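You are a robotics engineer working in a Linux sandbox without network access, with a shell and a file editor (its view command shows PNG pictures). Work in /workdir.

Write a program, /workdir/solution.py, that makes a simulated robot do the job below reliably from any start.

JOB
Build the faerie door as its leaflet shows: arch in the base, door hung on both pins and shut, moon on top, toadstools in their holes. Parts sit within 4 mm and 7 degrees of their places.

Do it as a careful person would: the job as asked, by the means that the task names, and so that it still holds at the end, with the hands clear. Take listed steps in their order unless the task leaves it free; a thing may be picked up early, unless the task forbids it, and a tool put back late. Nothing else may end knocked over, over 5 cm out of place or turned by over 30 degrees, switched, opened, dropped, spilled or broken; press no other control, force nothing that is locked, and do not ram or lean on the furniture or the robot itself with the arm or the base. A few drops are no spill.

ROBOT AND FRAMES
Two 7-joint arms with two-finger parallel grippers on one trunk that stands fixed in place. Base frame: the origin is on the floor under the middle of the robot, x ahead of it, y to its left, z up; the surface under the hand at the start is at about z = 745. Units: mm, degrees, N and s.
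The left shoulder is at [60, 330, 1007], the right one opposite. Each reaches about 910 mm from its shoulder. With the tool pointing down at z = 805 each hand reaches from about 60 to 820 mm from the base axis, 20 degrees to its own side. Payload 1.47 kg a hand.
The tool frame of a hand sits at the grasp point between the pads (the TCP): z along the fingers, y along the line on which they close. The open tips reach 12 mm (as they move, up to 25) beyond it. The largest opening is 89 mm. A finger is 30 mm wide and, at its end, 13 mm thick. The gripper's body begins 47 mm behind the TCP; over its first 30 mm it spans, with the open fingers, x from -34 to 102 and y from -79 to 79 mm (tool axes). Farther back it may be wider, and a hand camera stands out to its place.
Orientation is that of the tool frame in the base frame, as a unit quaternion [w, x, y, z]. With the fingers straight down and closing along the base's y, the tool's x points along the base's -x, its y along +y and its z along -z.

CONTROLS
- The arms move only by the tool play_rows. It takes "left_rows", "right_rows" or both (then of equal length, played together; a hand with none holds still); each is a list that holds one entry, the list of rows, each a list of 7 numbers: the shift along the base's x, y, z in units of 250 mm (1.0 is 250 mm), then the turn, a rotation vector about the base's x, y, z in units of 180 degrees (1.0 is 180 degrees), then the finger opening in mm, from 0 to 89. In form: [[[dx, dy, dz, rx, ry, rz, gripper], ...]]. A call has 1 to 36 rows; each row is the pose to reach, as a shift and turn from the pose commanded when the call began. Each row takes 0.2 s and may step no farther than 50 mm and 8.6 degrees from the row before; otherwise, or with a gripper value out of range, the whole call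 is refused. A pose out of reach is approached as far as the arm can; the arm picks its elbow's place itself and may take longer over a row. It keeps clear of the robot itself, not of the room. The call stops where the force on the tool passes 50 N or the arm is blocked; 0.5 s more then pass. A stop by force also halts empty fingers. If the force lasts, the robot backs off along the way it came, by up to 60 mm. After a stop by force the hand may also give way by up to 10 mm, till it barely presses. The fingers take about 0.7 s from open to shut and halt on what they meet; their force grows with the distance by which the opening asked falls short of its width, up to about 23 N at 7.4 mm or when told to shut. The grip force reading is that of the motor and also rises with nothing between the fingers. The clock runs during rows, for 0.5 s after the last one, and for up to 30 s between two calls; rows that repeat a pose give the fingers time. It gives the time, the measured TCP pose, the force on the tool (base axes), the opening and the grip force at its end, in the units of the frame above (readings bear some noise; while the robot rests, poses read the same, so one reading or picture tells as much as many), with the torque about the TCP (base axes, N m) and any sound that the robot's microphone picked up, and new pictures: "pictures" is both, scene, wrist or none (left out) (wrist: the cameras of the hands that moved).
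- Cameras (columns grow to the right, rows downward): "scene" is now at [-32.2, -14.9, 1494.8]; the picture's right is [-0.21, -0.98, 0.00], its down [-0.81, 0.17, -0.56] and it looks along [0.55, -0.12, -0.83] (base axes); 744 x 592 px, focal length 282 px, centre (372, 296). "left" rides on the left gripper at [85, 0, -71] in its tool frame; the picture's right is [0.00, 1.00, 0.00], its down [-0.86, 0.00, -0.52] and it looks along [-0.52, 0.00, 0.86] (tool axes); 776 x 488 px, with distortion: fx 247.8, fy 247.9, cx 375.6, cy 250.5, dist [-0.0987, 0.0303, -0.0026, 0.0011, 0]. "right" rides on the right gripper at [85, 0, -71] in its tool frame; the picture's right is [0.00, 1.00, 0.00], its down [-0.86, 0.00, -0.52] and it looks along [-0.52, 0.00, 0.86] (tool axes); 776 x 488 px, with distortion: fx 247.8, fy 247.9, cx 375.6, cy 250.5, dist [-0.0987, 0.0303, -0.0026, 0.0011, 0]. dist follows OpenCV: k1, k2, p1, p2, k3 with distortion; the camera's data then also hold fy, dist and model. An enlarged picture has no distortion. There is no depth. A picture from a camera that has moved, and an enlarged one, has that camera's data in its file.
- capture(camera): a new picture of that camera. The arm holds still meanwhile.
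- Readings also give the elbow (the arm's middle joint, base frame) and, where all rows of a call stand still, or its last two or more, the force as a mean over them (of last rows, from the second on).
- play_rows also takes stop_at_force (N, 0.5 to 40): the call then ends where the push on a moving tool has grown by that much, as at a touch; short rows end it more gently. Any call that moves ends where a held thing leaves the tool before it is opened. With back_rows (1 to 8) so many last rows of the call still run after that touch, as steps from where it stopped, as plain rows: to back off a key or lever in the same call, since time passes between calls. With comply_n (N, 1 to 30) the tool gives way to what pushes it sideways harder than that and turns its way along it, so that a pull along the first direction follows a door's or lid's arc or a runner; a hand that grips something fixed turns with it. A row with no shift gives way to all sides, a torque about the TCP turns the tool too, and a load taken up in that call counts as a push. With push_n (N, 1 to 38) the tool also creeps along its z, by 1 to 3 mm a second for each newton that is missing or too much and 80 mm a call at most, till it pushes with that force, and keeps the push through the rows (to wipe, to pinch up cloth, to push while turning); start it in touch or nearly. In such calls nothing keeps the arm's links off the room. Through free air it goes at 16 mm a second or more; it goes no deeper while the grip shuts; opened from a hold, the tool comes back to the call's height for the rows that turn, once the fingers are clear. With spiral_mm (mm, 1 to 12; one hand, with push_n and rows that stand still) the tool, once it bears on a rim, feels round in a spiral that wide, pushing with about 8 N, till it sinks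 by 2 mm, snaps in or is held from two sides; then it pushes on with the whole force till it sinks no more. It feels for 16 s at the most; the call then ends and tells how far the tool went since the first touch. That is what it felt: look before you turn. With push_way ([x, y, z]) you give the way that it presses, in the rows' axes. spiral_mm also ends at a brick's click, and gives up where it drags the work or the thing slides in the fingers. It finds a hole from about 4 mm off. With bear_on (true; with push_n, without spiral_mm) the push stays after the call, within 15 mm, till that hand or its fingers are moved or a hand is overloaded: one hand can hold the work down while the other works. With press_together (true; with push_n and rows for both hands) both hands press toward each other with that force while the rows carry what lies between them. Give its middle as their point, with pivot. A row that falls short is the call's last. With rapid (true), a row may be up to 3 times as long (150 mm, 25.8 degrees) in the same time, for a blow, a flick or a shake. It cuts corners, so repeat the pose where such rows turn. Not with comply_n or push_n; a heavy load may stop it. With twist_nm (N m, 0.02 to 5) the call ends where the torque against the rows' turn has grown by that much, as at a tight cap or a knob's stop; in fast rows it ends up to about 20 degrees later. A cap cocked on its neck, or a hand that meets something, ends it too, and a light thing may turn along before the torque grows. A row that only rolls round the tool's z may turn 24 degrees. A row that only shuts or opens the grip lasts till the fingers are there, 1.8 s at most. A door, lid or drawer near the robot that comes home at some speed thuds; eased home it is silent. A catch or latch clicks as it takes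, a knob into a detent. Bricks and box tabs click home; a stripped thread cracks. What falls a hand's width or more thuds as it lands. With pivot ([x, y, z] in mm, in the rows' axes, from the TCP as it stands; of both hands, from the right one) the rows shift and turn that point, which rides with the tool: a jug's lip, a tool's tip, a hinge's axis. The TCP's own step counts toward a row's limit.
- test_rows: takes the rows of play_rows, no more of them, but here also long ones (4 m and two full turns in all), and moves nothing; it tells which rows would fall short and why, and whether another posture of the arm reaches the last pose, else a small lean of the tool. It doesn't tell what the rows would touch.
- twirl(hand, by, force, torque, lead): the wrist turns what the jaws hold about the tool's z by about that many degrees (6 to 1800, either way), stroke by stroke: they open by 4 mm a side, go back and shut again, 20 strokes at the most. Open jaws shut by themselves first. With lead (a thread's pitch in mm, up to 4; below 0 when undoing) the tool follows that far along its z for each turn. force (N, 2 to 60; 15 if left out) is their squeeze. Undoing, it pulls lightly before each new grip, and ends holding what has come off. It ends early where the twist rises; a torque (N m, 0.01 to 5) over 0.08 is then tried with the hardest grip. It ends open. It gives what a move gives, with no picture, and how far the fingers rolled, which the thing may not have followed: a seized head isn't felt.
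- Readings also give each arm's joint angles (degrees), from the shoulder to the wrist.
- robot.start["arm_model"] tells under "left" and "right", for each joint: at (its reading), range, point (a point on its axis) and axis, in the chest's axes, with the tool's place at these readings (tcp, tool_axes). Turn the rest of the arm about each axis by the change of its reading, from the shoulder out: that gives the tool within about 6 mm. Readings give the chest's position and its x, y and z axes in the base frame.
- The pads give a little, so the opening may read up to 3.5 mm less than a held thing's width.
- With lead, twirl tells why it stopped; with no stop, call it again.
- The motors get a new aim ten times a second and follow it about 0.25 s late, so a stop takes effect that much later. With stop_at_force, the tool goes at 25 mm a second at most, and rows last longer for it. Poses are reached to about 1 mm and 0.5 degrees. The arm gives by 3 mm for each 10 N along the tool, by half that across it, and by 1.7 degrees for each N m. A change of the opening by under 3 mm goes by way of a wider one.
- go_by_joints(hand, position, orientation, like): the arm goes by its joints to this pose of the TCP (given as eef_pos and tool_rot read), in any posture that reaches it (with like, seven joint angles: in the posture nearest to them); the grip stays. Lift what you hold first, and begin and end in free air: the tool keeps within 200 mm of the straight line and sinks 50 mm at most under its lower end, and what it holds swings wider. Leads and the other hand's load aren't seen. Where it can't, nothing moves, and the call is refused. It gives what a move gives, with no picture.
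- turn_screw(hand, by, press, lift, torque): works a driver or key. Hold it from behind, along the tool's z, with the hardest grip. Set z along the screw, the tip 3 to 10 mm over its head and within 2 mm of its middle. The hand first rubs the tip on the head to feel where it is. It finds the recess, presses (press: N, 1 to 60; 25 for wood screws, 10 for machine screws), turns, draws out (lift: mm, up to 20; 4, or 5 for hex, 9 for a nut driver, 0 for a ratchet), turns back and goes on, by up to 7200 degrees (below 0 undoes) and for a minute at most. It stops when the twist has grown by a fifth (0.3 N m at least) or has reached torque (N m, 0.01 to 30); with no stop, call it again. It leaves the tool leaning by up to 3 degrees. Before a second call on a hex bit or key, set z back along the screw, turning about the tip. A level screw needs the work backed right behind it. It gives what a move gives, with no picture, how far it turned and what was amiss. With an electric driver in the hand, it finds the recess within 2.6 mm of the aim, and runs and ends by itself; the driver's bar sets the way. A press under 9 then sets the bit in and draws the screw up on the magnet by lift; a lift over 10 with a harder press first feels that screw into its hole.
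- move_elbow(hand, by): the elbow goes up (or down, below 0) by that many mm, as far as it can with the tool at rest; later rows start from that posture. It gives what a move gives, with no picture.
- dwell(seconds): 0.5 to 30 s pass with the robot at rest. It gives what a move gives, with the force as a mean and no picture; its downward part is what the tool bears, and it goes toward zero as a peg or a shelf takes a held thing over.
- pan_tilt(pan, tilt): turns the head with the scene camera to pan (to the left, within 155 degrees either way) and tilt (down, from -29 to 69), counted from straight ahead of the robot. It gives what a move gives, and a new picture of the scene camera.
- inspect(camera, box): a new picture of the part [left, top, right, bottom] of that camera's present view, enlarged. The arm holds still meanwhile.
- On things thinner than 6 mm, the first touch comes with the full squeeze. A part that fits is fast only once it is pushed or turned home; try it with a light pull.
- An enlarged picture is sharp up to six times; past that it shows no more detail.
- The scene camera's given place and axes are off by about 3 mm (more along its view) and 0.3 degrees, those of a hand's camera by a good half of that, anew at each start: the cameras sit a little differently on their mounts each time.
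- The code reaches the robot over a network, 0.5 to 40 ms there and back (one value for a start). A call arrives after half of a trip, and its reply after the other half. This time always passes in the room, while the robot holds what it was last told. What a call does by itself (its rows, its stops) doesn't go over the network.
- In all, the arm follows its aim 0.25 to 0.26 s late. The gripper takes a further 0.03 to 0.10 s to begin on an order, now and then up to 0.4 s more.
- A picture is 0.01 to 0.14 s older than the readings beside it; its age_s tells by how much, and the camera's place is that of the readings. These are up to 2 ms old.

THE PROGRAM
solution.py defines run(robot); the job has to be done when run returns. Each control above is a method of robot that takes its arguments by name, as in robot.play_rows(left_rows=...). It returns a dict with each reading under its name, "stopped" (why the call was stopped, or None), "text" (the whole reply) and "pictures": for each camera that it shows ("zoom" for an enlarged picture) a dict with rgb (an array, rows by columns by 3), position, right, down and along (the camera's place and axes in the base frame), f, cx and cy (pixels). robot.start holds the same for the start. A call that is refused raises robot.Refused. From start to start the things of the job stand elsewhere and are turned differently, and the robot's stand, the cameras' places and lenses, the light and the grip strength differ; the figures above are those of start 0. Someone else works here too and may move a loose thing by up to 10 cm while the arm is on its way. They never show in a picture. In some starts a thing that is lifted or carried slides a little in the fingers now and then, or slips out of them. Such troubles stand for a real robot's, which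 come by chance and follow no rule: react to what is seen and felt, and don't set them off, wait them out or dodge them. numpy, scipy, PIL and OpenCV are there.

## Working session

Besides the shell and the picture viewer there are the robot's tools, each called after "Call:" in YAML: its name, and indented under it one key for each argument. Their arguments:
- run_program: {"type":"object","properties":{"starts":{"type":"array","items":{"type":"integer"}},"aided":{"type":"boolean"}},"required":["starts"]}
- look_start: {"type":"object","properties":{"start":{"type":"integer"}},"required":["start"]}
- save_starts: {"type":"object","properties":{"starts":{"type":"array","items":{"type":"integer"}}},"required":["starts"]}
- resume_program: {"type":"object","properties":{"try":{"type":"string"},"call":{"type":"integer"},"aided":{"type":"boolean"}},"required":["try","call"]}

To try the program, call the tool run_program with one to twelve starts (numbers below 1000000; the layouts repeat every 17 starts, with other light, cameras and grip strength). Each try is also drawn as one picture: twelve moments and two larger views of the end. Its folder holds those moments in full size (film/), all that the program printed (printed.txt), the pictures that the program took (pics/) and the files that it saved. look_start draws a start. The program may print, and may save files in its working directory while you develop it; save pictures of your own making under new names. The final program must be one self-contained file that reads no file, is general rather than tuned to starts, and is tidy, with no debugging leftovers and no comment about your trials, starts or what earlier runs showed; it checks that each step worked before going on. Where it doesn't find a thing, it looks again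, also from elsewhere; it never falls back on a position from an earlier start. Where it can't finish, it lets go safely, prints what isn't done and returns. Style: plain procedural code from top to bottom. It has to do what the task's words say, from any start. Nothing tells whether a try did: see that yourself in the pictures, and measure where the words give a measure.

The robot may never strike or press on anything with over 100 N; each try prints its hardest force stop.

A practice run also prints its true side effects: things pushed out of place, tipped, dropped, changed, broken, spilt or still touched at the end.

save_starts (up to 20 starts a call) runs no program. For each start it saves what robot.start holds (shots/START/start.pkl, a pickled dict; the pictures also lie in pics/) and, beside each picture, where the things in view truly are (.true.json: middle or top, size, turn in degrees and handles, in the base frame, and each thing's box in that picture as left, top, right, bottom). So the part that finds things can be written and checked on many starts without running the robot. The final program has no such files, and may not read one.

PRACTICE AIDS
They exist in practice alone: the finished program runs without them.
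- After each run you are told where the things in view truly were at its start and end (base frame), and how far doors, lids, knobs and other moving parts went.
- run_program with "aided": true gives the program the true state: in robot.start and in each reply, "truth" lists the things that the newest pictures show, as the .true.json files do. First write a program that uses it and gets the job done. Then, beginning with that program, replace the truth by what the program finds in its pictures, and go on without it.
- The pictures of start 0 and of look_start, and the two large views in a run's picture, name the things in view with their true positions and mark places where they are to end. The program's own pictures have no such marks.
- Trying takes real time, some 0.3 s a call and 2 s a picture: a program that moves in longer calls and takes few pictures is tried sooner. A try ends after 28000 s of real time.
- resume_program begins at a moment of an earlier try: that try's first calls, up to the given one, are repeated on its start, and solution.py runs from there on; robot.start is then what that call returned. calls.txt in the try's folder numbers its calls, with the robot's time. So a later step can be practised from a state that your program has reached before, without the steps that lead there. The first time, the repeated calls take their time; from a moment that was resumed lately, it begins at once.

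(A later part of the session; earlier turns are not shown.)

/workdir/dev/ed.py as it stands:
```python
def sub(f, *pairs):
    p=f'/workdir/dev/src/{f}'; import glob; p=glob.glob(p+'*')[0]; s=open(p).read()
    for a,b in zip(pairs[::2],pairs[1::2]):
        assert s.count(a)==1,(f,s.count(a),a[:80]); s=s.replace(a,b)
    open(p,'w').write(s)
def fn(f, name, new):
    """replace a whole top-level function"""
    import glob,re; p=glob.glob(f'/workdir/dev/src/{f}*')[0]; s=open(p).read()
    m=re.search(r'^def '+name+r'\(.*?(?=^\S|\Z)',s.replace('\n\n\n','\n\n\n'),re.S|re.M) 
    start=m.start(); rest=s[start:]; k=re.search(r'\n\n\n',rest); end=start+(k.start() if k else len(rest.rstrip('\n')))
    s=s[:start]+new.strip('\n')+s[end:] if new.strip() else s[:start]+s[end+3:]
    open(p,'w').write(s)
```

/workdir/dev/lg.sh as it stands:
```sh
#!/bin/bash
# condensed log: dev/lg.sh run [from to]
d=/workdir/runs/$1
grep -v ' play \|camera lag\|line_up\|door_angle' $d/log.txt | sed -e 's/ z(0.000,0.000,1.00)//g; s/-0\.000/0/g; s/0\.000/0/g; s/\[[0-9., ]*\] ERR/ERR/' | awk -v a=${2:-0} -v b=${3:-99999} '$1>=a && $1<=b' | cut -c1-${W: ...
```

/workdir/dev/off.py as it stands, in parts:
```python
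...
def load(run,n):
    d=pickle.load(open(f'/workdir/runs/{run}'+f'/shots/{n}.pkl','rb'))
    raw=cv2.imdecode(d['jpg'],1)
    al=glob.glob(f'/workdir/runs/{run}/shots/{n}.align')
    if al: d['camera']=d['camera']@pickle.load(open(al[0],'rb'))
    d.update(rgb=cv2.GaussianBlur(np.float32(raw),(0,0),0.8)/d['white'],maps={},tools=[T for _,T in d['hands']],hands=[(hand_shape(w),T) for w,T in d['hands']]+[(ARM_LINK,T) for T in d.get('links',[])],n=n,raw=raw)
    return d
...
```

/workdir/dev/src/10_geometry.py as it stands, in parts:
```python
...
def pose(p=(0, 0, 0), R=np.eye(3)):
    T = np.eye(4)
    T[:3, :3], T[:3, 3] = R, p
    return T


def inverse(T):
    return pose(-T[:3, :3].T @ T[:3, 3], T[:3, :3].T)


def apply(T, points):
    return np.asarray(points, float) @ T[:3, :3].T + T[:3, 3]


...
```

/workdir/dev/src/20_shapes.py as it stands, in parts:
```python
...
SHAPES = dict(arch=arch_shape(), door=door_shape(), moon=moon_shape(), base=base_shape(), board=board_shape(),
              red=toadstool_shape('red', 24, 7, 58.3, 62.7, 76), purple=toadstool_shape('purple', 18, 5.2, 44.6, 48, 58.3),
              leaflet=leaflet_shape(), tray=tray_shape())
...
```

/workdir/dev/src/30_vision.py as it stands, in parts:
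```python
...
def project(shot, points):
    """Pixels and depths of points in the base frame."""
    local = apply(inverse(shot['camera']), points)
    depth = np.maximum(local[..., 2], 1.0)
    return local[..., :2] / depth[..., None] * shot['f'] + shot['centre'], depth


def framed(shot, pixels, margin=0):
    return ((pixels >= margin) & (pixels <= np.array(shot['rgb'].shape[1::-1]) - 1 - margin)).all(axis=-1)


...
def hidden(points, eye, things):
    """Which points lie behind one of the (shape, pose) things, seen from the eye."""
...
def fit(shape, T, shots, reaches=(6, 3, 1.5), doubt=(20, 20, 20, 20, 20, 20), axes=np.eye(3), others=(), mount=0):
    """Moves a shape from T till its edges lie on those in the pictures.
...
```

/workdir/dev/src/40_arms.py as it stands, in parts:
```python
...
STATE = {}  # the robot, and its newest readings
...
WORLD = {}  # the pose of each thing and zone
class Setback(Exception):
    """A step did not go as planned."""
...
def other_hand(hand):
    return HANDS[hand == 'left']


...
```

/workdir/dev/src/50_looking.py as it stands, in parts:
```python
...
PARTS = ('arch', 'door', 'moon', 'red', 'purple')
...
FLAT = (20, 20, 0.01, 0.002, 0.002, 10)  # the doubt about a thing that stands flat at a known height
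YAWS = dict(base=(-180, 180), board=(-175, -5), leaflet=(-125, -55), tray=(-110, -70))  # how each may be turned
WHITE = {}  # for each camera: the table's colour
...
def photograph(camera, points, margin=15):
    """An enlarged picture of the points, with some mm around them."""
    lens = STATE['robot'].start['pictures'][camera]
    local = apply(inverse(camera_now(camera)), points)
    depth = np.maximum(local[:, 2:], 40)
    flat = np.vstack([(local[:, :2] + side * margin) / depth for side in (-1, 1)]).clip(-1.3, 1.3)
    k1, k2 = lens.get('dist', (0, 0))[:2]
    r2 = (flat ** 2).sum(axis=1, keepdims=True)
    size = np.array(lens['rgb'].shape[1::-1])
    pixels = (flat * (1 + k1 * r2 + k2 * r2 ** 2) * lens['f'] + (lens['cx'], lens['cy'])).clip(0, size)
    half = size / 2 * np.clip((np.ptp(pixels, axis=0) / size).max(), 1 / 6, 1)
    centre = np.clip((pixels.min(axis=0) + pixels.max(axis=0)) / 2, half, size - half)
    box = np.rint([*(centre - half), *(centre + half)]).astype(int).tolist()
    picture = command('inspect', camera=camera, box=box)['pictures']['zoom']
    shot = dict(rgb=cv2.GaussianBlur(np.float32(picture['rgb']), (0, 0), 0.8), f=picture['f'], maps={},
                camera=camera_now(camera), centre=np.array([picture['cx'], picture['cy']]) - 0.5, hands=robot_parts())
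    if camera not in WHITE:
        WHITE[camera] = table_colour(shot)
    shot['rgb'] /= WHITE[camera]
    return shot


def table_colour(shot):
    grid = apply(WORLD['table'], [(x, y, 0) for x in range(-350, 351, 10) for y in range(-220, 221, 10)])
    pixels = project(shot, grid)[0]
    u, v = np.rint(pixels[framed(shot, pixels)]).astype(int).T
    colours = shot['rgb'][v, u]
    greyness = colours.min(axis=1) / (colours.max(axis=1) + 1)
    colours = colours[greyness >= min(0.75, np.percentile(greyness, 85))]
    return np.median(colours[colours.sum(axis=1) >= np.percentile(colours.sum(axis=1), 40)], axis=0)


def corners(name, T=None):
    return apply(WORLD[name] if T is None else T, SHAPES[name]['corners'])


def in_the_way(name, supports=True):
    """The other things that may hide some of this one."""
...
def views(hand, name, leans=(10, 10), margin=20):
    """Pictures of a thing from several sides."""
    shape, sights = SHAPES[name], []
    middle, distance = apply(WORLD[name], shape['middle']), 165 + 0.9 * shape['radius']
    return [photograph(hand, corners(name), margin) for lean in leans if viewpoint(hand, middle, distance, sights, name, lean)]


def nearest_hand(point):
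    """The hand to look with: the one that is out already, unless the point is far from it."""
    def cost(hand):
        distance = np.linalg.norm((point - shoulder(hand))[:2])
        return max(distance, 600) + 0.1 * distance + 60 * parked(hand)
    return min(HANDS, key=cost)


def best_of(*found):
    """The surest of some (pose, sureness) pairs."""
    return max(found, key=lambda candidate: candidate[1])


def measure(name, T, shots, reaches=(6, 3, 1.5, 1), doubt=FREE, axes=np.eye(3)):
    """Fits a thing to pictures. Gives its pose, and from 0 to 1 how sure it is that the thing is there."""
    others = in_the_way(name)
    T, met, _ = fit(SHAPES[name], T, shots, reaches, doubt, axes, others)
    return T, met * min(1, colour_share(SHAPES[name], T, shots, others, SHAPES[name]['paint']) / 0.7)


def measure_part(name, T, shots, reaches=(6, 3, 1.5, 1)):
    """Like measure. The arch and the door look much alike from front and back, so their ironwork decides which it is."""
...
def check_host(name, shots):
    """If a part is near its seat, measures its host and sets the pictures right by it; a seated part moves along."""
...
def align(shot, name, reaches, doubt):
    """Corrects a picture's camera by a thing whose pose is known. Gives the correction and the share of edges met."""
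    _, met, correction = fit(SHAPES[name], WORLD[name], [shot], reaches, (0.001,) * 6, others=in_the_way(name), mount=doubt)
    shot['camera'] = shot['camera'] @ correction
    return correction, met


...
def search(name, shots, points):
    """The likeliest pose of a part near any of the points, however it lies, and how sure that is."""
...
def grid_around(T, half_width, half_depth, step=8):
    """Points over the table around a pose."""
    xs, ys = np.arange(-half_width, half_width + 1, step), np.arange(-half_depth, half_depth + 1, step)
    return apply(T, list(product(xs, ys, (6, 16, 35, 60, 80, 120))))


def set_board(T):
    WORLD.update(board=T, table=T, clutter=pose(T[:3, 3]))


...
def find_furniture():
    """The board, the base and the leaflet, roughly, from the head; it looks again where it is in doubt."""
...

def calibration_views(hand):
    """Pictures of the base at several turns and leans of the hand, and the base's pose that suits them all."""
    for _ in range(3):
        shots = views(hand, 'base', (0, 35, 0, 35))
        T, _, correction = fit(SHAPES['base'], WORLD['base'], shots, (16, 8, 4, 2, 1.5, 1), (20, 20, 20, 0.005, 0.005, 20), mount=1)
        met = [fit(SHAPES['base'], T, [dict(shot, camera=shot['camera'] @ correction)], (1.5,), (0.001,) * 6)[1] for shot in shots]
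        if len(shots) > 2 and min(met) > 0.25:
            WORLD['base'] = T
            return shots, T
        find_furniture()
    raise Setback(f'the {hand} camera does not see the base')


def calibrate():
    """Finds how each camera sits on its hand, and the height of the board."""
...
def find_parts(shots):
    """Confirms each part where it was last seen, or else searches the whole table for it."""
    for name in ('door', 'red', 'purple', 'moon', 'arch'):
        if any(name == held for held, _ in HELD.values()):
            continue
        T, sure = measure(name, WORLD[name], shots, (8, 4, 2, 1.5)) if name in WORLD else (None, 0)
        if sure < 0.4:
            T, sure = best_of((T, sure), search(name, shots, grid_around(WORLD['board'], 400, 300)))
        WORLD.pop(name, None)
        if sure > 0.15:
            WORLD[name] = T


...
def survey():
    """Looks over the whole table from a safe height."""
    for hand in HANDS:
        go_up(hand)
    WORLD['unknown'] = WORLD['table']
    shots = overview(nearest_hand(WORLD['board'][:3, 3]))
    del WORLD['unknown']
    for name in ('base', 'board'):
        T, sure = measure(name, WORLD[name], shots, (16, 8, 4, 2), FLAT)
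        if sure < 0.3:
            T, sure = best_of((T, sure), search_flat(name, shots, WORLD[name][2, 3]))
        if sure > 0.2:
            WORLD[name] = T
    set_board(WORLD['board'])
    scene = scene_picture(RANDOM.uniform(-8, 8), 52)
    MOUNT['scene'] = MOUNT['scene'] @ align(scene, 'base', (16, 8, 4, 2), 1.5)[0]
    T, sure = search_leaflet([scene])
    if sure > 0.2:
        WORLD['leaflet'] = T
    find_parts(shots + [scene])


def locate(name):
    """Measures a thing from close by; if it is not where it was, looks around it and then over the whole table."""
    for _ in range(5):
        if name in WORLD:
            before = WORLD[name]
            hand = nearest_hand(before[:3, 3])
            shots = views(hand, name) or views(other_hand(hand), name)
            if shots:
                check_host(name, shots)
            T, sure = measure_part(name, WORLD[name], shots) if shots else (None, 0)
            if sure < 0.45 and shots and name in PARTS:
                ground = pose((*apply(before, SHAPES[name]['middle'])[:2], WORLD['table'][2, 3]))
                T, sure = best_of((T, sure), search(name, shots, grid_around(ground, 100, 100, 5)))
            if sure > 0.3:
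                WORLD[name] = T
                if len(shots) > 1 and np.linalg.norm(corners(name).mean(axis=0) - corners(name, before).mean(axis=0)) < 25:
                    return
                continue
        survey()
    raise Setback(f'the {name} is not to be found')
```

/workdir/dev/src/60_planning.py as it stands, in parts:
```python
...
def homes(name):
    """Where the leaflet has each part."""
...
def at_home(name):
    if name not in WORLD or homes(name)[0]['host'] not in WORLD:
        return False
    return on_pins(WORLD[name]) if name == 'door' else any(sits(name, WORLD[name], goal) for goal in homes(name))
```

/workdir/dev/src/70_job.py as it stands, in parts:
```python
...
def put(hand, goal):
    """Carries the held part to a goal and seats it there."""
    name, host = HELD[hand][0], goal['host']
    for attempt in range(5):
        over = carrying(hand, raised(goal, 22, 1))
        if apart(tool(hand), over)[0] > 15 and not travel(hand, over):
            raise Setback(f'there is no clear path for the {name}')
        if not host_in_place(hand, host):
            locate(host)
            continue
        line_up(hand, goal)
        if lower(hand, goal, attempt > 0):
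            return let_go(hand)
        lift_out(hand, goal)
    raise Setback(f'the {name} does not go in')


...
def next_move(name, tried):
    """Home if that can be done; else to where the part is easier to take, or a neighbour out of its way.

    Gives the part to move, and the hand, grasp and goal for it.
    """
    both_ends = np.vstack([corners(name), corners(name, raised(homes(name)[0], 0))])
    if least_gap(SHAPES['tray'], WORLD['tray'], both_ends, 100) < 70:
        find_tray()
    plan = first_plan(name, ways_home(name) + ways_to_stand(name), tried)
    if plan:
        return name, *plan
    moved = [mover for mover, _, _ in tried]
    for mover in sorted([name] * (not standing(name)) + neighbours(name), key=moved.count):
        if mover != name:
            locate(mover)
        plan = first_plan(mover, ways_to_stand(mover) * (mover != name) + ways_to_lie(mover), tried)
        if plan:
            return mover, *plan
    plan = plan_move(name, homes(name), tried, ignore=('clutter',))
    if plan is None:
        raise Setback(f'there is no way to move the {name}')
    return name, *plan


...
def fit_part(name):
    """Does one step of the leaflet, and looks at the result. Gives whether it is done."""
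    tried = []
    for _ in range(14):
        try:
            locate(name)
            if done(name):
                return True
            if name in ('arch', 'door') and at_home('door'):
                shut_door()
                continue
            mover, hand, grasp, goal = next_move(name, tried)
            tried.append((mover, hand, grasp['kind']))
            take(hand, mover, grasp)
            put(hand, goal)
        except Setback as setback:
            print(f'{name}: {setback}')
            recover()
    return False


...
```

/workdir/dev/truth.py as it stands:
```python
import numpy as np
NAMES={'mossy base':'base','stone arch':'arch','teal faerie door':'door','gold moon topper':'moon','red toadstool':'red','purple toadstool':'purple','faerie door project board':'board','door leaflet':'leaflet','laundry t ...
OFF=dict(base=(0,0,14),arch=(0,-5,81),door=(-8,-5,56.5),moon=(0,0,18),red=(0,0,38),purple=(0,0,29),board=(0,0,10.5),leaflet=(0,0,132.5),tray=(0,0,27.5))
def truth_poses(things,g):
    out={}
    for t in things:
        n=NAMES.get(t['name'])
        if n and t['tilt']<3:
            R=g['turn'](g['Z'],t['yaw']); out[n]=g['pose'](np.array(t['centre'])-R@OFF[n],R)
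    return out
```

```bash
cd /workdir; cat dev/src/60_planning.py; ls; ls tries 2>/dev/null | tail -30; df -h . | tail -1
```

```text
# ---------------------------------------------------------------- choosing grasps and places

# Ways to hold each part: the middle between the pads, the closing axis, the width, how far the tips best reach
# past the middle, how far the hand may lean about that axis from over the part's top, and a cost.
GRIPS = dict(arch=[((0, 0, 139), Y, 16, 24, 40, 0), ((45, 0, 65), X, 22, 9, 180, 10), ((-45, 0, 62), X, 22, 9, 180, 15)],
             door=[((0, 0, 98), Y, 6, 18, 40, 0), ((0, 0, 47), X, 74, 6, 180, 10)],
             moon=[((0, 0, 7), Y, 14, 4, 120, 0), ((0, 0, 22), Y, 11, 10, 180, 6), ((0, 0, 30), X, 40, 18, 180, 6)],
             red=[((0, 0, 62.7), X, 48, 16, 180, 0), ((0, 0, 34), X, 14, 8, 120, 15)],
             purple=[((0, 0, 48), X, 36, 16, 180, 0), ((0, 0, 22), X, 10.4, 7, 120, 15)])
# The turns from upright at which each part lies still.
LYING = dict(arch=[-90 * X, 86 * X], door=[-90 * X, 90 * X], moon=[-92 * X, 92 * X, 66 * Y, -66 * Y], red=[74 * X], purple=[74 * X])


@lru_cache(maxsize=None)
def grasps(name):
    """All tool poses in a part's frame that put enough of the pads on it."""
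    found, skin = [], SHAPES[name]['skin']
    for grip, (middle, axis, width, best_depth, most_lean, cost) in enumerate(GRIPS[name]):
        side, tip = (skin[:, :3] - middle) @ axis, fingertip(width)
        touch = (abs(abs(side) - width / 2) < 0.8) & (np.sign(side) * (skin[:, 3:6] @ axis) > 0.8)
        variants = []
        for lean, depth, aside in product(range(-most_lean, most_lean + 1, 10), range(best_depth, -7, -2), (0, -5, 5, -9, 9, -13, 13)):
            R = turn(axis, lean) @ np.array([np.cross(axis, -Z), axis, -Z]).T
            T = pose(middle + R @ (aside, 0, depth - tip), R)
            x, _, z = apply(inverse(T), skin[touch, :3]).T
            covered = ((abs(x) < 15) & (z < tip - 0.7) & (z > tip - 37)).sum()
            variants.append((T, covered, lean, 0.3 * (best_depth - depth + abs(aside))))
        most = max(covered for _, covered, _, _ in variants)
        for (T, covered, lean, penalty), spin in product(variants, (0, 180)):
            T = T @ pose(R=turn(Z, spin))
            hinges_unseen = name in ('arch', 'door') and T[0, 0] > 0.5
            if covered > (0.08 if name == 'door' and grip else 0.25) * most:
                found.append(dict(T=T, width=width, kind=(grip, lean, spin),
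                                  cost=cost + penalty + 30 * (1 - covered / most) + 12 * hinges_unseen))
    return sorted(found, key=lambda grasp: grasp['cost'])


def hung(degrees):
    """The door on its pins and opened so far, in the arch's frame."""
    return pose(HINGE_ON_ARCH, turn(Z, -degrees)) @ pose(-HINGE_ON_DOOR)


def berth(host, seat, depth, aside=(0, 0, 0), cost=0):
    """A part's seat in a host's frame. It is lowered by depth, after coming in from aside."""
    return dict(host=host, seat=seat, depth=depth, aside=np.array(aside, float), cost=cost)


def homes(name):
    """Where the leaflet has each part."""
    if name == 'arch':
        return [berth('base', pose((0, 32, 13.7)), 14.3)]
    if name == 'door':
        return [berth('arch', hung(a), 15.5, (0, -20, 0), 0.1 * abs(a - 70)) for a in range(50, 111, 10)]
    if name == 'moon':
        return [berth('arch', pose((0, 0, 153), turn(Z, spin)), 8.5) for spin in (0, 180)]
    hole = (68, -26, 13) if name == 'red' else (-73.9, -28, 13)
    return [berth('base', pose(hole, turn(Z, spin)), 15) for spin in range(0, 360, 20)]


def on_board(name, lean):
    """The roomiest spots on the board for a part that leans so, best with its top towards the robot."""
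    R, spots = turn(lean), np.array(list(product(range(-170, 171, 34), range(-100, 101, 25))))
    middle, lowest = R @ SHAPES[name]['middle'], (SHAPES[name]['corners'] @ R.T)[:, 2].min()
    taken = np.vstack([apply(inverse(WORLD['board']) @ WORLD[n], SHAPES[n]['points'])
                       for n in (*PARTS, 'base', 'board') if n in WORLD and n != name])
    taken = taken[taken[:, 2] > 12]
    clear = (np.linalg.norm(spots[:, None] - taken[:, :2], axis=2) - 0.3 * taken[:, 2]).min(axis=1)
    return [berth('board', pose((*spots[i], 9), turn(Z, spin)) @ pose((-middle[0], -middle[1], -lowest), R), 0,
                  cost=0.15 * (clear.max() - clear[i]) + 6 * (1 + (turn(Z, spin) @ R)[1, 2]))
            for i in np.argsort(-clear)[:10] for spin in range(0, 360, 30)]


def stands(name):
    """Where a part can stand upright, to be taken anew."""
    if name == 'moon':
        return on_board(name, 0 * X)
    spot = dict(arch=(-130, 70, 9), door=(-130, -40, 9), red=(100, -95.2, 9), purple=(170, -95.2, 9))[name]
    return [berth('board', pose(spot, turn(Z, spin)), 12) for spin in range(0, 360, 20 if 'round' in SHAPES[name] else 180)]


def beds(name, T):
    """Where a part can lie: a list of places for each way of lying, the least turn from T first."""
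    leans = sorted(LYING[name], key=lambda lean: angle(turn(lean)[2], T[2, :3]))
    return [on_board(name, lean) for lean in leans]


def raised(goal, height, aside=0):
    """A part's pose at a height over the mouth of its seat."""
    return WORLD[goal['host']] @ shifted(goal['seat'], Z * (goal['depth'] + height) + aside * goal['aside'])


def freed(name, T):
    """Where a part is lifted to first: up, and the door also out from over the pins."""
    hinge = apply(inverse(WORLD['arch']) @ T, HINGE_ON_DOOR) - HINGE_ON_ARCH if name == 'door' and 'arch' in WORLD else None
    near_pins = hinge is not None and np.linalg.norm(hinge) < 25
    return shifted(T, 25 * Z - (20 * WORLD['arch'][:3, 1] if near_pins else 0))


def clear_of(name, grasp):
    """The tool's pose in the part's frame when drawn back till the fingers are clear of it."""
    x, _, z = apply(inverse(grasp), SHAPES[name]['points']).T
    return grasp @ pose((0, 0, z[abs(x) < 25].min() - 45))


def opened(width):
    return min(89, width + 14)


def can_pass(hand, poses, opening, **options):
    """Whether the arm can pass through all the poses with room to spare."""
    q = None
    for T in poses:
        q = posture(hand, T, q)
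        if q is None or room(hand, T, q, opening, **options) < 0:
            return False
    return True


def fits_hand(name, grasp):
    """Whether nothing but the pads would touch the part."""
    points, width = apply(inverse(grasp['T']), SHAPES[name]['points']), grasp['width']
    return all(least_gap(hand_shape(round(opening)), pose((0, 0, -back)), points) > least
               for opening, back, least in ((width + 2, 0, 0.5), (opened(width), 0, 2), (opened(width), 20, 2)))


def can_take(hand, name, T, grasp, ignore=(), extra=0):
    at, clear, options = T @ grasp['T'], T @ clear_of(name, grasp['T']), dict(ignore=(name, *ignore), extra=extra)
    return (can_pass(hand, [at, between(at, clear, 0.4), clear], opened(grasp['width']), **options)
            and can_pass(hand, [at, shifted(at, 25 * Z), freed(name, T) @ grasp['T']], grasp['width'], **options))


def can_put(hand, name, grasp, goal, ignore=(), extra=0):
    seat, options = raised(goal, -goal['depth']), dict(load=(name, inverse(grasp['T'])), extra=extra)
    coming = [raised(goal, height, aside) @ grasp['T'] for height, aside in ((5, 0), (11, 0), (11, 1), (22, 1))]
    return (can_take(hand, name, seat, grasp, ignore, extra)
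            and can_pass(hand, [seat @ grasp['T']], grasp['width'], ignore=(name, goal['host'], *ignore), **options)
            and can_pass(hand, coming, grasp['width'], ignore=(name, *ignore), **options))


def lean_cost(tools):
    lean = np.degrees(np.arccos(np.clip(-tools[..., 2, 2], -1, 1)))
    return np.where(lean < 82, 0.3 * lean + 0.006 * lean ** 2, np.inf)


def stretch(hand, tools):
    """A cost for wrists far from the shoulder, or very near it."""
    wrists = tools[..., :2, 3] - 250 * tools[..., :2, 2]
    distance = np.linalg.norm(wrists - shoulder(hand)[:2], axis=-1)
    return 0.04 * np.maximum(distance - 540, 0) + 0.04 * np.maximum(340 - distance, 0) + np.where(distance > 790, np.inf, 0)


def lowest_tip(T, width):
    tips = [(x, y * (width / 2 + 6), fingertip(width) - z) for x, z in ((-16, 2.5), (-13.5, 0), (13.5, 0), (16, 2.5)) for y in (-1, 1)]
    return apply(T, tips)[:, 2].min()


def same_poses(name):
    """The poses in which a part would look just as it does."""
    T = WORLD[name]
    if 'round' not in SHAPES[name]:
        return [T]
    level = unit(np.cross(Z, T[:3, 2]))
    T = pose(T[:3, 3], np.array([level, np.cross(T[:3, 2], level), T[:3, 2]]).T) if angle(T[:3, 2], Z) > 1 else T
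    return [T @ pose(R=turn(Z, spin)) for spin in range(0, 180, 15)]


def candidate_moves(name, goals, tried):
    """The (hand, part's pose, grasp) choices that keep the tips off the ground, and each one's cost for each goal."""
    floor, seats = corners(name)[:, 2].min(), np.array([raised(goal, -goal['depth']) for goal in goals])
    mouth = seats[0, 2, 3] + goals[0]['depth'] if seats[0, 2, 2] > 0.9 else WORLD['board'][2, 3] + 9
    choices, costs = [], []
    for T in same_poses(name):
        kinds = []
        for grasp in grasps(name):
            at, there, width = T @ grasp['T'], seats @ grasp['T'], grasp['width']
            if (at[2, 2] > -0.3 or there[0, 2, 2] > -0.1 or kinds.count(grasp['kind']) > 1
                    or lowest_tip(at, width) < floor + 0.8 or lowest_tip(there[0], width) < mouth + 1.5):
                continue
            kinds.append(grasp['kind'])
            turning = np.degrees(np.arccos(np.clip((there[:, :3, :3] * at[:3, :3]).sum(axis=(1, 2)) / 2 - 0.5, -1, 1)))
            cost = grasp['cost'] + lean_cost(at) + lean_cost(there) + 0.02 * turning + [goal['cost'] for goal in goals]
            for hand in HANDS:
                choices.append((hand, T, grasp))
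                costs.append(cost + stretch(hand, at) + stretch(hand, there) + 2 * parked(hand)
                             + (0, 8, np.inf)[tried.count((name, hand, grasp['kind']))])
    return choices, np.reshape(costs, (-1, len(goals)))


def can_carry(hand, name, T, grasp, goal):
    """Whether there is a clear path for a part from T to over a goal."""
    start, end = freed(name, T) @ grasp['T'], raised(goal, 22, 1) @ grasp['T']
    q0, q1, lying = posture(hand, start), posture(hand, end), WORLD.pop(name)
    path = q0 is not None and q1 is not None and route(hand, start, q0, end, q1, grasp['width'], (name, inverse(grasp['T'])))
    WORLD[name] = lying
    return bool(path)


def plan_move(name, goals, tried, most=500, **options):
    """The easiest hand and grasp that take a part from where it is to one of the goals, or None."""
    choices, costs = candidate_moves(name, goals, tried)
    takes, puts, routes = {}, {}, 0
    for row, column in zip(*np.unravel_index(np.argsort(costs, axis=None), costs.shape)):
        (hand, T, grasp), goal = choices[row], goals[column]
        ending = hand, id(grasp), column
        if costs[row, column] > most or len(takes) + len(puts) > 2000 or routes > 12:
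            break
        if row not in takes and puts.get(ending, True):
            takes[row] = fits_hand(name, grasp) and can_take(hand, name, T, grasp, **options)
        if takes.get(row) and ending not in puts:
            puts[ending] = can_put(hand, name, grasp, goal, **options)
        if takes.get(row) and puts[ending]:
            routes += 1
            if can_carry(hand, name, T, grasp, goal):
                WORLD[name] = T
                takes[row] = way_to(hand, T @ clear_of(name, grasp['T']), opened(grasp['width']))
                if takes[row]:
                    return hand, grasp, goal
    return None


def first_plan(name, ways, tried):
    """The plan for the first of the (goals, options) ways that has one, or None."""
    return next(filter(None, (plan_move(name, goals, tried, **options) for goals, options in ways)), None)


def ways_home(name):
    return [(homes(name), options) for options in (dict(extra=6, most=30), dict(extra=2, most=45), {})]


def ways_to_stand(name):
    return [] if standing(name) else [(stands(name), options) for options in (dict(extra=6, most=70), {})]


def ways_to_lie(name):
    return [(goals, options) for options in (dict(extra=3), {}, dict(ignore=('clutter',))) for goals in beds(name, WORLD[name])]


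def standing(name):
    """Whether a part is in its rack; the moon has none, and stands on the board."""
    T = inverse(WORLD['board']) @ WORLD[name]
    return T[2, 2] > 0.99 and abs(T[2, 3] - 9) < 3 if name == 'moon' else any(sits(name, WORLD[name], goal) for goal in stands(name))


def neighbours(name):
    """The parts still to come that lie loose near a part or near its place, nearest first."""
    spots = np.array([apply(WORLD[name], SHAPES[name]['middle']), raised(homes(name)[0], 0)[:3, 3]])
    later = [n for n in PARTS[PARTS.index(name) + 1:] if n in WORLD and not at_home(n)]
    distance = {n: np.linalg.norm((spots - apply(WORLD[n], SHAPES[n]['middle']))[:, :2], axis=1).min() for n in later}
    return sorted((n for n in later if distance[n] < 150), key=distance.get)


def sits(name, T, goal):
    """Whether a part at T is in a goal's seat; beside it, the part would stand higher."""
    seat = raised(goal, -goal['depth'])
    x, y, z = (inverse(seat) @ T)[:3, 3]
    turned = angle(T[:3, 2], seat[:3, 2]) if 'round' in SHAPES[name] else apart(T, seat)[1]
    return np.hypot(x, y) < 5 and -4 < z < 2.8 and turned < 6.5


def on_pins(T):
    """Whether the door at T would be down on both pins."""
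    rings = np.outer((22, 72), Z)
    return np.linalg.norm(apply(inverse(WORLD['arch']) @ T, HINGE_ON_DOOR + rings) - HINGE_ON_ARCH - rings, axis=1).max() < 3.8


def door_angle():
    """How far the door stands open."""
    door = inverse(WORLD['arch']) @ WORLD['door']
    return -np.degrees(np.arctan2(door[1, 0], door[0, 0]))


def at_home(name):
    if name not in WORLD or homes(name)[0]['host'] not in WORLD:
        return False
    return on_pins(WORLD[name]) if name == 'door' else any(sits(name, WORLD[name], goal) for goal in homes(name))
__pycache__
dev
pics
runs
shots
solution.py
start0
/dev/vda        252G  4.4G   77G   6% /
```

```bash
cd /workdir; cat > /tmp/w.py <<'EOF'
exec(open('/workdir/dev/off.py').read())
import os
def old(shot,W):
    grid = apply(W['table'], [(x, y, 0) for x in range(-350, 351, 10) for y in range(-220, 221, 10)])
    pixels = project(shot, grid)[0]
    u, v = np.rint(pixels[framed(shot, pixels)]).astype(int).T
    colours = shot['rgb'][v, u]
    greyness = colours.min(axis=1) / (colours.max(axis=1) + 1)
    colours = colours[greyness >= min(0.75, np.percentile(greyness, 85))]
    return np.median(colours[colours.sum(axis=1) >= np.percentile(colours.sum(axis=1), 40)], axis=0)
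def new(shot,W):
    grid = apply(W['table'], list(product(range(-450, 451, 10), range(-220, 221, 10), [0])))
    grid = grid[framed(shot, project(shot, grid)[0])]
    things=[(SHAPES[n],W[n]) for n in ('board','base') if n in W]+shot['hands']
    grid=grid[~hidden(grid,shot['camera'][:3,3],things)]
    if len(grid)<3: return np.zeros(3),0
    u, v = np.rint(project(shot,grid)[0]).astype(int).T
    colours = shot['rgb'][v, u]+1
    greyness = colours.min(axis=1) / colours.max(axis=1)
    colours = colours[greyness >= min(0.7, np.percentile(greyness, 85))]
    warmth=colours[:,0]/colours[:,2]
    colours=colours[warmth<=np.median(warmth)]
    return np.median(colours[colours.sum(axis=1) >= np.percentile(colours.sum(axis=1), 40)], axis=0),len(grid)
for run in sorted(os.listdir('/workdir/runs')):
    if run[:3] not in ('018','019'): continue
    seen={}
    for n in range(1,22):
        try: d=load(run,n)
        except Exception: break
        d['rgb']=d['rgb']*d['white']
        w,k=new(d,d['world'])
        seen.setdefault(d['cam'],[d['white']]).append((n,w,k))
    print(run)
    for c,l in seen.items():
        print('  ',c,l[0].round(), ' '.join(f"#{n}:{k}{(w/l[0]).round(2)}" for n,w,k in (l[1:3]+sorted(l[3:],key=lambda t:-t[2])[:1])))
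EOF
python3 /tmp/w.py
```

```text
018_start17
   scene [184. 184. 181.] #1:4095[0.96 0.96 0.97] #13:2434[1.12 1.12 1.13] #19:362[0.94 0.95 0.96]
   right [146. 151. 148.] #2:344[1.01 1.01 1.01] #3:458[0.94 0.95 0.94] #14:766[1.26 1.26 1.27]
   left [160. 166. 165.] #6:346[1.11 1.11 1.12] #7:374[1.09 1.1  1.11] #12:1475[1.23 1.24 1.25]
018_start18
   scene [131. 130. 127.] #1:4095[1.   1.01 1.01] #13:2765[1.25 1.25 1.25] #19:269[1.13 1.13 1.14]
   right [130. 128. 124.] #2:294[1.05 1.06 1.06] #3:353[1.09 1.1  1.09] #20:1214[1.12 1.11 1.12]
   left [137. 138. 136.] #6:126[1.03 1.03 1.03] #7:336[1.05 1.05 1.05] #10:1438[1.12 1.13 1.13]
018_start19
   scene [179. 181. 178.] #1:4095[1. 1. 1.] #13:2746[1.01 1.01 1.01] #19:380[0.83 0.83 0.84]
   right [131. 131. 129.] #2:331[1.03 1.04 1.04] #3:352[0.93 0.93 0.93] #11:1897[1.2  1.21 1.21]
   left [134. 133. 133.] #6:389[1.03 1.03 1.03] #7:312[1.18 1.19 1.19] #20:1130[1.   0.99 0.99]
018_start20
   scene [108. 108. 109.] #1:4095[0.92 0.92 0.93] #6:2711[1.32 1.33 1.34] #18:2706[1.32 1.33 1.34]
   right [135. 134. 142.] #2:341[1. 1. 1.] #3:302[0.88 0.88 0.88] #4:455[0.99 0.99 0.99]
   left [145. 147. 152.] #11:262[1.01 1.01 1.02] #12:415[0.99 0.99 0.99] #17:1580[1.23 1.22 1.22]
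018_start21
   scene [123. 125. 129.] #1:4095[1.   1.   1.01] #13:2679[1.2 1.2 1.2] #19:405[1. 1. 1.]
   right [132. 139. 146.] #2:118[0.99 0.99 0.99] #3:326[1.16 1.17 1.17] #20:864[1.26 1.27 1.27]
   left [143. 144. 148.] #6:191[1.01 1.01 1.01] #7:294[1.18 1.17 1.17] #11:1396[1.2 1.2 1.2]
018_start22
   scene [116. 113. 110.] #1:4095[0.98 0.98 0.99] #13:2670[1.24 1.25 1.26] #19:371[1.06 1.07 1.07]
   right [129. 126. 121.] #2:288[1.05 1.04 1.05] #3:260[0.85 0.85 0.86] #18:776[1.   1.01 1.01]
   left [121. 118. 112.] #6:367[1.03 1.04 1.04] #7:302[1.09 1.09 1.1 ] #10:1763[1.32 1.32 1.33]
018_start23
   scene [185. 178. 176.] #1:4095[1. 1. 1.] #13:2657[1.15 1.16 1.16] #19:313[1.   1.01 1.01]
   right [141. 138. 139.] #2:165[1.08 1.08 1.08] #3:359[0.97 0.97 0.97] #18:751[1.14 1.14 1.14]
   left [222. 214. 213.] #6:358[1.02 1.02 1.03] #7:268[1.   1.   1.01] #12:1679[1.04 1.04 1.05]
018_start24
   scene [143. 140. 138.] #1:4095[0.98 0.99 0.99] #13:2683[1.11 1.12 1.12] #19:194[0.98 0.98 0.99]
   right [135. 146. 148.] #2:161[1.05 1.05 1.06] #3:325[1.   1.   1.01] #20:739[1.21 1.21 1.22]
   left [111. 110. 108.] #6:172[1.04 1.04 1.05] #7:173[1.07 1.08 1.09] #11:1380[1.21 1.21 1.22]
019_start25
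   scene [173. 169. 166.] #1:4095[0.97 0.97 0.98] #13:2760[1.01 1.01 1.02] #19:410[0.86 0.86 0.87]
   right [148. 142. 138.] #2:340[1.01 1.01 1.01] #3:135[0.9  0.91 0.9 ] #18:935[0.94 0.94 0.94]
   left [155. 151. 149.] #6:553[1.02 1.02 1.02] #7:476[1.15 1.15 1.16] #12:1703[1.19 1.19 1.2 ]
019_start26
   scene [141. 141. 138.] #1:4095[1.01 1.   1.01] #13:2665[1.13 1.14 1.14] #19:374[0.99 0.99 0.99]
   right [121. 123. 122.] #2:98[1.12 1.14 1.15] #3:457[1.05 1.08 1.08] #20:660[1.45 1.48 1.49]
   left [140. 138. 132.] #6:410[1.03 1.03 1.03] #7:272[1.12 1.13 1.13] #12:1668[1.39 1.39 1.4 ]
019_start27
   scene [131. 128. 124.] #1:4095[0.93 0.94 0.95] #13:2662[1.23 1.25 1.25] #19:354[1.03 1.05 1.05]
   right [104. 102.  95.] #2:103[1.06 1.06 1.11] #3:607[1.29 1.3  1.36] #18:684[1.34 1.35 1.41]
   left [132. 129. 125.] #6:306[1.02 1.02 1.03] #7:396[1.13 1.14 1.15] #10:1418[1.25 1.26 1.27]
019_start28
   scene [120. 121. 117.] #1:4095[1. 1. 1.] #13:2717[1.32 1.32 1.33] #19:443[1.17 1.18 1.18]
   right [132. 139. 140.] #2:245[1.06 1.06 1.06] #3:548[0.94 0.94 0.94] #20:970[1.16 1.16 1.17]
   left [122. 121. 117.] #6:450[1.02 1.03 1.03] #7:295[1.06 1.07 1.07] #11:1887[1.24 1.24 1.26]
019_start29
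   scene [155. 158. 155.] #1:4095[0.99 1.   1.  ] #13:2681[1.13 1.14 1.15] #21:666[0.93 0.93 0.94]
   right [134. 139. 139.] #2:544[1.04 1.04 1.04] #3:506[1.08 1.08 1.08] #16:1009[1.02 1.02 1.02]
   left [150. 148. 144.] #6:505[1.06 1.06 1.07] #7:409[1.11 1.12 1.12] #11:1979[1.34 1.34 1.35]
019_start30
   scene [110. 115. 119.] #1:4095[0.94 0.94 0.95] #13:2728[1.19 1.2  1.21] #19:362[1.22 1.23 1.24]
   right [138. 142. 146.] #2:410[1.03 1.03 1.03] #3:258[0.94 0.94 0.94] #4:527[1.07 1.07 1.07]
   left [126. 132. 133.] #6:417[1.02 1.02 1.02] #7:450[1.05 1.05 1.05] #12:1584[1.02 1.02 1.02]
019_start31
   scene [141. 142. 144.] #1:4095[0.92 0.93 0.94] #13:2642[1.21 1.22 1.23]
   right [254. 236. 199.] #2:129[0.74 0.82 1.04] #3:483[0.71 0.78 0.99] #19:1361[0.9  1.   1.27]
   left [126. 126. 127.] #6:110[1.06 1.08 1.08] #7:222[1.08 1.11 1.11] #11:1915[1.25 1.27 1.28]
019_start32
   scene [129. 123. 114.] #1:4095[0.99 0.99 0.99] #13:2707[1.24 1.24 1.25] #19:254[1.13 1.14 1.14]
   right [147. 147. 148.] #2:92[1.06 1.06 1.06] #3:383[0.94 0.94 0.94] #20:1002[1.03 1.03 1.04]
   left [145. 147. 144.] #6:309[1.04 1.05 1.05] #7:105[1.05 1.06 1.06] #12:1536[1.19 1.19 1.2 ]
019_start33
   scene [137. 133. 126.] #1:4095[0.95 0.95 0.96] #13:2651[1.27 1.27 1.29] #19:227[1.17 1.17 1.18]
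   right [167. 162. 151.] #2:172[1.04 1.03 1.03] #3:244[0.92 0.92 0.92] #20:847[1.12 1.12 1.13]
   left [151. 149. 140.] #6:208[1.03 1.03 1.03] #7:128[1.05 1.05 1.06] #11:1391[1.05 1.05 1.06]
019_start34
   scene [171. 173. 170.] #1:4095[0.95 0.95 0.97] #13:2518[1.11 1.11 1.13] #19:385[0.93 0.94 0.95]
   right [138. 138. 137.] #2:269[1.03 1.03 1.03] #3:542[0.88 0.88 0.87] #14:1073[1.28 1.28 1.28]
   left [121. 119. 115.] #6:374[1.04 1.05 1.06] #7:488[1.1  1.12 1.13] #11:1222[1.24 1.26 1.27]
```

```bash
cd /workdir; ls runs | tail -5; ls runs/019_start25; cat runs/019_start25/printed.txt | head -30; grep -l "not where it was" runs/01[5-9]*/log.txt; cat dev/stat.py; python3 -c "
import json;d=json.load(open('shots/0/pics/000_scene.true.json'));print([ (t['name'],list(t.keys())) for t in d['things']][:3])"
```

```text
019_start30
019_start31
019_start32
019_start33
019_start34
calls.txt
film
film.png
fits.pkl
log.txt
pics
printed.txt
shots
solution.py
The faerie door is built.
calls 217 pics 83 clock 466.9 real 505
runs/018_start24/log.txt
runs/019_start31/log.txt
"""per run: the lowerings, slides and setbacks"""
import sys,re,glob
for d in sorted(glob.glob(f'/workdir/runs/{sys.argv[1]}_start*')):
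    L=open(d+'/log.txt').read().split('\n');out=[];cur=None;part=''
    for l in L:
        w=l.split()
        if len(w)<3: continue
        if w[2]=='take': part=w[4];out.append('|'+part+':'+w[3][0]+re.sub(' ','',re.search(r'\(.*?\)',l).group(0)))
        if w[2]=='put' and 'board' in l: out.append('toboard')
        if w[2]=='lower' and w[3]!='->': cur=[]
        elif w[2]=='lower': out.append(('ok' if w[4]=='True' else 'MISS')+'['+' '.join(cur)+']');cur=None
        elif w[2]=='play' and cur is not None: cur.append(('S' if 'SPIRAL' in l else '')+re.search(r' e \[(.*?)\]',l).group(1).split()[2])
        elif w[2]=='hold':
            s=[float(v) for v in re.search(r'shift \[(.*?)\]',l).group(1).split()];t=[float(v) for v in re.search(r'turn \[(.*?)\]',l).group(1).split()]
            if max(map(abs,s))>2.5 or max(map(abs,t))>3.5: out.append(f'slid({max(map(abs,s)):.0f}mm,{max(map(abs,t)):.0f}d)')
        elif w[2]=='!!': out.append('!!'+' '.join(w[4:]));cur=None
        elif w[2] in('shut_door','survey','put_down') and len(w)<5: out.append(w[2])
        elif w[2]=='unfinished' and len(w)>3: out.append('left'+w[4])
    print(d.split('/')[-1],' '.join(out)[:int(sys.argv[2]) if len(sys.argv)>2 else 900])
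[('mossy base', ['name', 'centre', 'size', 'yaw', 'tilt', 'foot_top_z', 'box']), ('stone arch', ['name', 'centre', 'size', 'yaw', 'tilt', 'foot_top_z', 'box']), ('teal faerie door', ['name', 'centre', 'size', 'yaw', 'tilt', 'foot_top_z', 'box'])]
```

```bash
cd /workdir; cp -r dev/src dev/src_bak_019; cat > /tmp/e.py <<'EOF'
exec(open('/workdir/dev/ed.py').read())
sub('50',
'''    """An enlarged picture of the points, with some mm around them."""
    lens = STATE['robot'].start['pictures'][camera]
''','''    """An enlarged picture of the points, with some mm around them; a camera's first one takes in more of the table."""
    lens, margin = STATE['robot'].start['pictures'][camera], margin + 25 * (camera not in WHITE)
''')
fn('50','table_colour','''
def table_colour(shot):
    """The table's colour in a picture: the greyest beside the board, and of that the less warm half, as wood is warm."""
    grid = apply(WORLD['table'], list(product(range(-450, 451, 10), range(-220, 221, 10), (0,))))
    grid = grid[framed(shot, project(shot, grid)[0])]
    covers = [(SHAPES[name], WORLD[name]) for name in ('board', 'base') if name in WORLD] + shot['hands']
    bare = grid[~hidden(grid, shot['camera'][:3, 3], covers)]
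    u, v = np.rint(project(shot, bare if len(bare) > 30 else grid)[0]).astype(int).T
    colours = shot['rgb'][v, u] + 1
    greyness = colours.min(axis=1) / colours.max(axis=1)
    colours = colours[greyness >= min(0.7, np.percentile(greyness, 85))]
    warmth = colours[:, 0] / colours[:, 2]
    colours = colours[warmth <= np.median(warmth)]
    return np.median(colours[colours.sum(axis=1) >= np.percentile(colours.sum(axis=1), 10)], axis=0)
''')
fn('50','calibration_views','''
def calibration_views(hand):
    """Pictures of the base at several turns and leans of the hand, and the base's pose that suits them all."""
    for _ in range(3):
        shots, doubt = views(hand, 'base', (0, 35, 0, 35)), (20, 20, 20, 0.005, 0.005, 20)
        T, _, correction = fit(SHAPES['base'], WORLD['base'], shots, (16, 8, 4, 2, 1.5, 1), doubt, mount=1)
        corrected = [dict(shot, camera=shot['camera'] @ correction) for shot in shots]
        if len(shots) > 2 and min(measure('base', T, [shot], (1.5,), FIXED)[1] for shot in corrected) > 0.25:
            WORLD['base'] = T
            return shots, T
        WHITE.pop(hand, None)
        find_furniture()
    raise Setback(f'the {hand} camera does not see the base')
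''')
sub('50','''YAWS = dict(base''','''FIXED = (0.001,) * 6
YAWS = dict(base''',
"[shot], reaches, (0.001,) * 6, others=","[shot], reaches, FIXED, others=",
'''        WORLD.pop(name, None)
        if sure > 0.15:
''','''        if sure > 0.15:
''',
'''    del WORLD['unknown']
    for name in ('base', 'board'):
''','''    del WORLD['unknown']
    on_base = {name: inverse(WORLD['base']) @ WORLD[name] for name in PARTS if at_home(name)}
    for name in ('base', 'board'):
''',
'''    set_board(WORLD['board'])
    scene =''','''    set_board(WORLD['board'])
    WORLD.update({name: WORLD['base'] @ T for name, T in on_base.items()})
    scene =''')
fn('50','locate','''
def locate(name):
    """Measures a thing from close by; if it is not where it was, looks around it and then over the whole table.

    Gives whether it was found.
    """
    for _ in range(7):
        if name in WORLD:
            before, loose = WORLD[name], name in PARTS and not at_home(name)
            hand = nearest_hand(before[:3, 3])
            shots = views(hand, name) or views(other_hand(hand), name)
            if shots:
                check_host(name, shots)
            T, sure = measure_part(name, WORLD[name], shots) if shots else (None, 0)
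            if sure < 0.45 and shots and name in PARTS:
                ground = pose((*apply(before, SHAPES[name]['middle'])[:2], WORLD['table'][2, 3]))
                T, sure = best_of((T, sure), search(name, shots, grid_around(ground, 100, 100, 5)))
            if sure > 0.3:
                WORLD[name] = T
                if len(shots) > 1 and np.linalg.norm((corners(name) - corners(name, before)).mean(axis=0)) < 25:
                    return True
                if loose:
                    continue
        survey()
    print(f'The {name} is not to be found.')
    return False
''')
sub('70','''            locate(host)
            continue
''','''            if not locate(host) or (host in PARTS and not at_home(host)):
                raise Setback(f'the {host} is not in its place')
            continue
''',
'''        if mover != name:
            locate(mover)
''','''        if mover != name and not locate(mover):
            continue
''',
'''    tried = []
    for _ in range(14):
        try:
            locate(name)
''','''    host, tried = homes(name)[0]['host'], []
    for _ in range(14):
        try:
            if (host in PARTS and not at_home(host) and not fit_part(host)) or not locate(name):
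                break
''')
sub('60','''    if name not in WORLD or homes(name)[0]['host'] not in WORLD:''','''    if name not in WORLD or homes(name)[0]['host'] not in WORLD:''')
EOF
python3 /tmp/e.py; grep -n "at_home\|locate(" dev/src/*.py | grep -v "^dev/src/9"
```

```text
dev/src/50_looking.py:162:        seated, on_host = at_home(name), inverse(WORLD[host]) @ WORLD[name]
dev/src/50_looking.py:321:    on_base = {name: inverse(WORLD['base']) @ WORLD[name] for name in PARTS if at_home(name)}
dev/src/50_looking.py:338:def locate(name):
dev/src/50_looking.py:345:            before, loose = WORLD[name], name in PARTS and not at_home(name)
dev/src/60_planning.py:249:    later = [n for n in PARTS[PARTS.index(name) + 1:] if n in WORLD and not at_home(n)]
dev/src/60_planning.py:274:def at_home(name):
dev/src/70_job.py:137:            if not locate(host) or (host in PARTS and not at_home(host)):
dev/src/70_job.py:201:    if not at_home(name):
dev/src/70_job.py:220:        if mover != name and not locate(mover):
dev/src/70_job.py:246:            if (host in PARTS and not at_home(host) and not fit_part(host)) or not locate(name):
dev/src/70_job.py:250:            if name in ('arch', 'door') and at_home('door'):
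```

```bash
cd /workdir; cat > /tmp/w.py <<'EOF'
exec(open('/workdir/dev/off.py').read())
import os
S=dict(SHAPES)
exec(''.join(open(f).read() for f in sorted(glob.glob('/workdir/dev/src/[45]*.py'))))
for run in sorted(os.listdir('/workdir/runs')):
    if run[:3] not in ('018','019'): continue
    ds=[load(run,n) for n in range(1,15)]
    out=[]
    for cam in ('scene','left','right'):
        l=[d for d in ds if d['cam']==cam][:1 if cam=='scene' else 4]
        WORLD.clear();WORLD.update(l[0]['world'])
        for d in l: d['rgb']=d['rgb']*d['white']
        w=table_colour(l[0])
        for d in l: d['rgb']=d['rgb']/w
        if cam=='scene': out.append(f"scene {(w/l[0]['white']).round(2)}");continue
        T,_,c=fit(SHAPES['base'], WORLD['base'], l, (16, 8, 4, 2, 1.5, 1), (20, 20, 20, 0.005, 0.005, 20), mount=1)
        out.append(f"{cam} {(w/l[0]['white']).round(2)} {np.array([measure('base',T,[dict(d,camera=d['camera']@c)],(1.5,),FIXED)[1] for d in l]).round(2)}")
    print(run,*out)
EOF
python3 /tmp/w.py
```

```text
018_start17 scene [0.87 0.87 0.88] left [1.03 1.03 1.04] [0.72 0.72 0.68 0.73] right [1.   0.99 1.  ] [0.82 0.77 0.76 0.76]
018_start18 scene [0.96 0.97 0.97] left [1.01 1.02 1.01] [0.84 0.72 0.82 0.77] right [1.02 1.03 1.03] [0.88 0.75 0.81 0.78]
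018_start19 scene [0.97 0.97 0.97] left [1.02 1.02 1.02] [0.58 0.7  0.92 0.63] right [1.01 1.01 1.02] [0.87 0.75 0.84 0.78]
018_start20 scene [0.86 0.86 0.86] left [1.   1.01 1.01] [0.8  0.62 0.78 0.75] right [0.97 0.97 0.97] [0.87 0.1  0.82 0.72]
018_start21 scene [0.98 0.98 0.98] left [1. 1. 1.] [0.78 0.71 0.83 0.71] right [0.95 0.95 0.95] [0.82 0.83 0.81 0.73]
018_start22 scene [0.93 0.93 0.93] left [1.01 1.01 1.01] [0.82 0.76 0.81 0.74] right [1.02 1.02 1.02] [0.84 0.83 0.87 0.76]
018_start23 scene [0.91 0.91 0.92] left [1.01 1.01 1.02] [0.77 0.72 0.94 0.71] right [1.05 1.06 1.06] [0.82 0.82 0.82 0.74]
018_start24 scene [0.93 0.93 0.93] left [1.   1.01 1.01] [0.87 0.76 0.93 0.71] right [1.02 1.02 1.03] [0.88 0.75 0.82 0.79]
019_start25 scene [0.91 0.91 0.92] left [1.   1.01 1.01] [0.76 0.72 0.91 0.74] right [1.01 1.01 1.01] [0.9  0.8  0.86 0.79]
019_start26 scene [0.98 0.98 0.98] left [1.01 1.01 1.01] [0.82 0.77 0.94 0.72] right [1.06 1.07 1.08] [0.81 0.72 0.8  0.78]
019_start27 scene [0.85 0.87 0.87] left [1.   1.01 1.01] [0.74 0.79 0.91 0.62] right [1.03 1.04 1.08] [0.78 0.83 0.79 0.81]
019_start28 scene [0.97 0.97 0.97] left [1.   1.   1.01] [0.85 0.72 0.86 0.44] right [1.01 1.02 1.02] [0.76 0.81 0.68 0.82]
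019_start29 scene [0.92 0.93 0.93] left [1.04 1.04 1.04] [0.77 0.71 0.68 0.69] right [1.01 1.02 1.02] [0.82 0.74 0.83 0.74]
019_start30 scene [0.88 0.88 0.88] left [1.01 1.01 1.01] [0.78 0.72 0.82 0.72] right [1.01 1.01 1.01] [0.82 0.51 0.81 0.83]
019_start31 scene [0.88 0.88 0.9 ] left [1.01 1.02 1.03] [0.76 0.74 0.73 0.74] right [0.71 0.79 1.  ] [0.81 0.8  0.78 0.66]
019_start32 scene [0.97 0.97 0.97] left [1.03 1.03 1.04] [0.85 0.68 0.85 0.77] right [1.05 1.05 1.05] [0.84 0.76 0.77 0.89]
019_start33 scene [0.92 0.92 0.93] left [1.02 1.02 1.02] [0.84 0.65 0.86 0.77] right [1.02 1.02 1.02] [0.81 0.68 0.76 0.79]
019_start34 scene [0.85 0.86 0.87] left [1.   1.01 1.01] [0.69 0.72 0.71 0.49] right [1.02 1.02 1.02] [0.83 0.75 0.77 0.76]
```

```bash
cd /workdir; sed -i 's/np.percentile(colours.sum(axis=1), 10)/np.percentile(colours.sum(axis=1), 30)/' dev/src/50_looking.py; ls runs/018_start20/pics | head -20; head -c 600 runs/018_start20/pics/$(ls runs/018_start20/pics | grep json | sed -n 6p); echo; head -22 runs/018_start20/calls.txt | cut -c1-220; W=230 dev/lg.sh runs/018_start20 | head -20
```

```text
000_left.json
000_left.png
000_right.json
000_right.png
000_scene.json
000_scene.png
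004_scene.json
004_scene.png
005_zoom.json
005_zoom.png
008_zoom.json
008_zoom.png
011_zoom.json
011_zoom.png
014_zoom.json
014_zoom.png
018_zoom.json
018_zoom.png
022_scene.json
022_scene.png
{"position": [567.6, -242.7, 1073.5], "right": [-0.8671, -0.498, 0.0048], "down": [-0.4246, 0.7441, 0.5157], "along": [-0.2604, 0.4453, -0.8567], "f": 630.1, "cx": 399.1, "cy": 382.4, "age_s": 0.114}
1 5.5 s go_by_joints
2 10.5 s go_by_joints
3 11.6 s pan_tilt
4 11.6 s inspect
5 14.0 s go_by_joints
6 15.9 s play_rows
7 15.9 s inspect
8 22.9 s play_rows
9 22.9 s inspect
10 29.6 s play_rows
11 29.6 s inspect
12 37.6 s play_rows
13 41.5 s play_rows
14 41.5 s inspect
15 42.8 s play_rows
16 43.9 s go_by_joints
17 44.9 s pan_tilt
18 45.0 s inspect
19 47.4 s go_by_joints
20 49.3 s play_rows
21 49.3 s inspect
22 56.4 s play_rowsgrep: /workdir/runs/runs/018_start20/log.txt: No such file or directory
```

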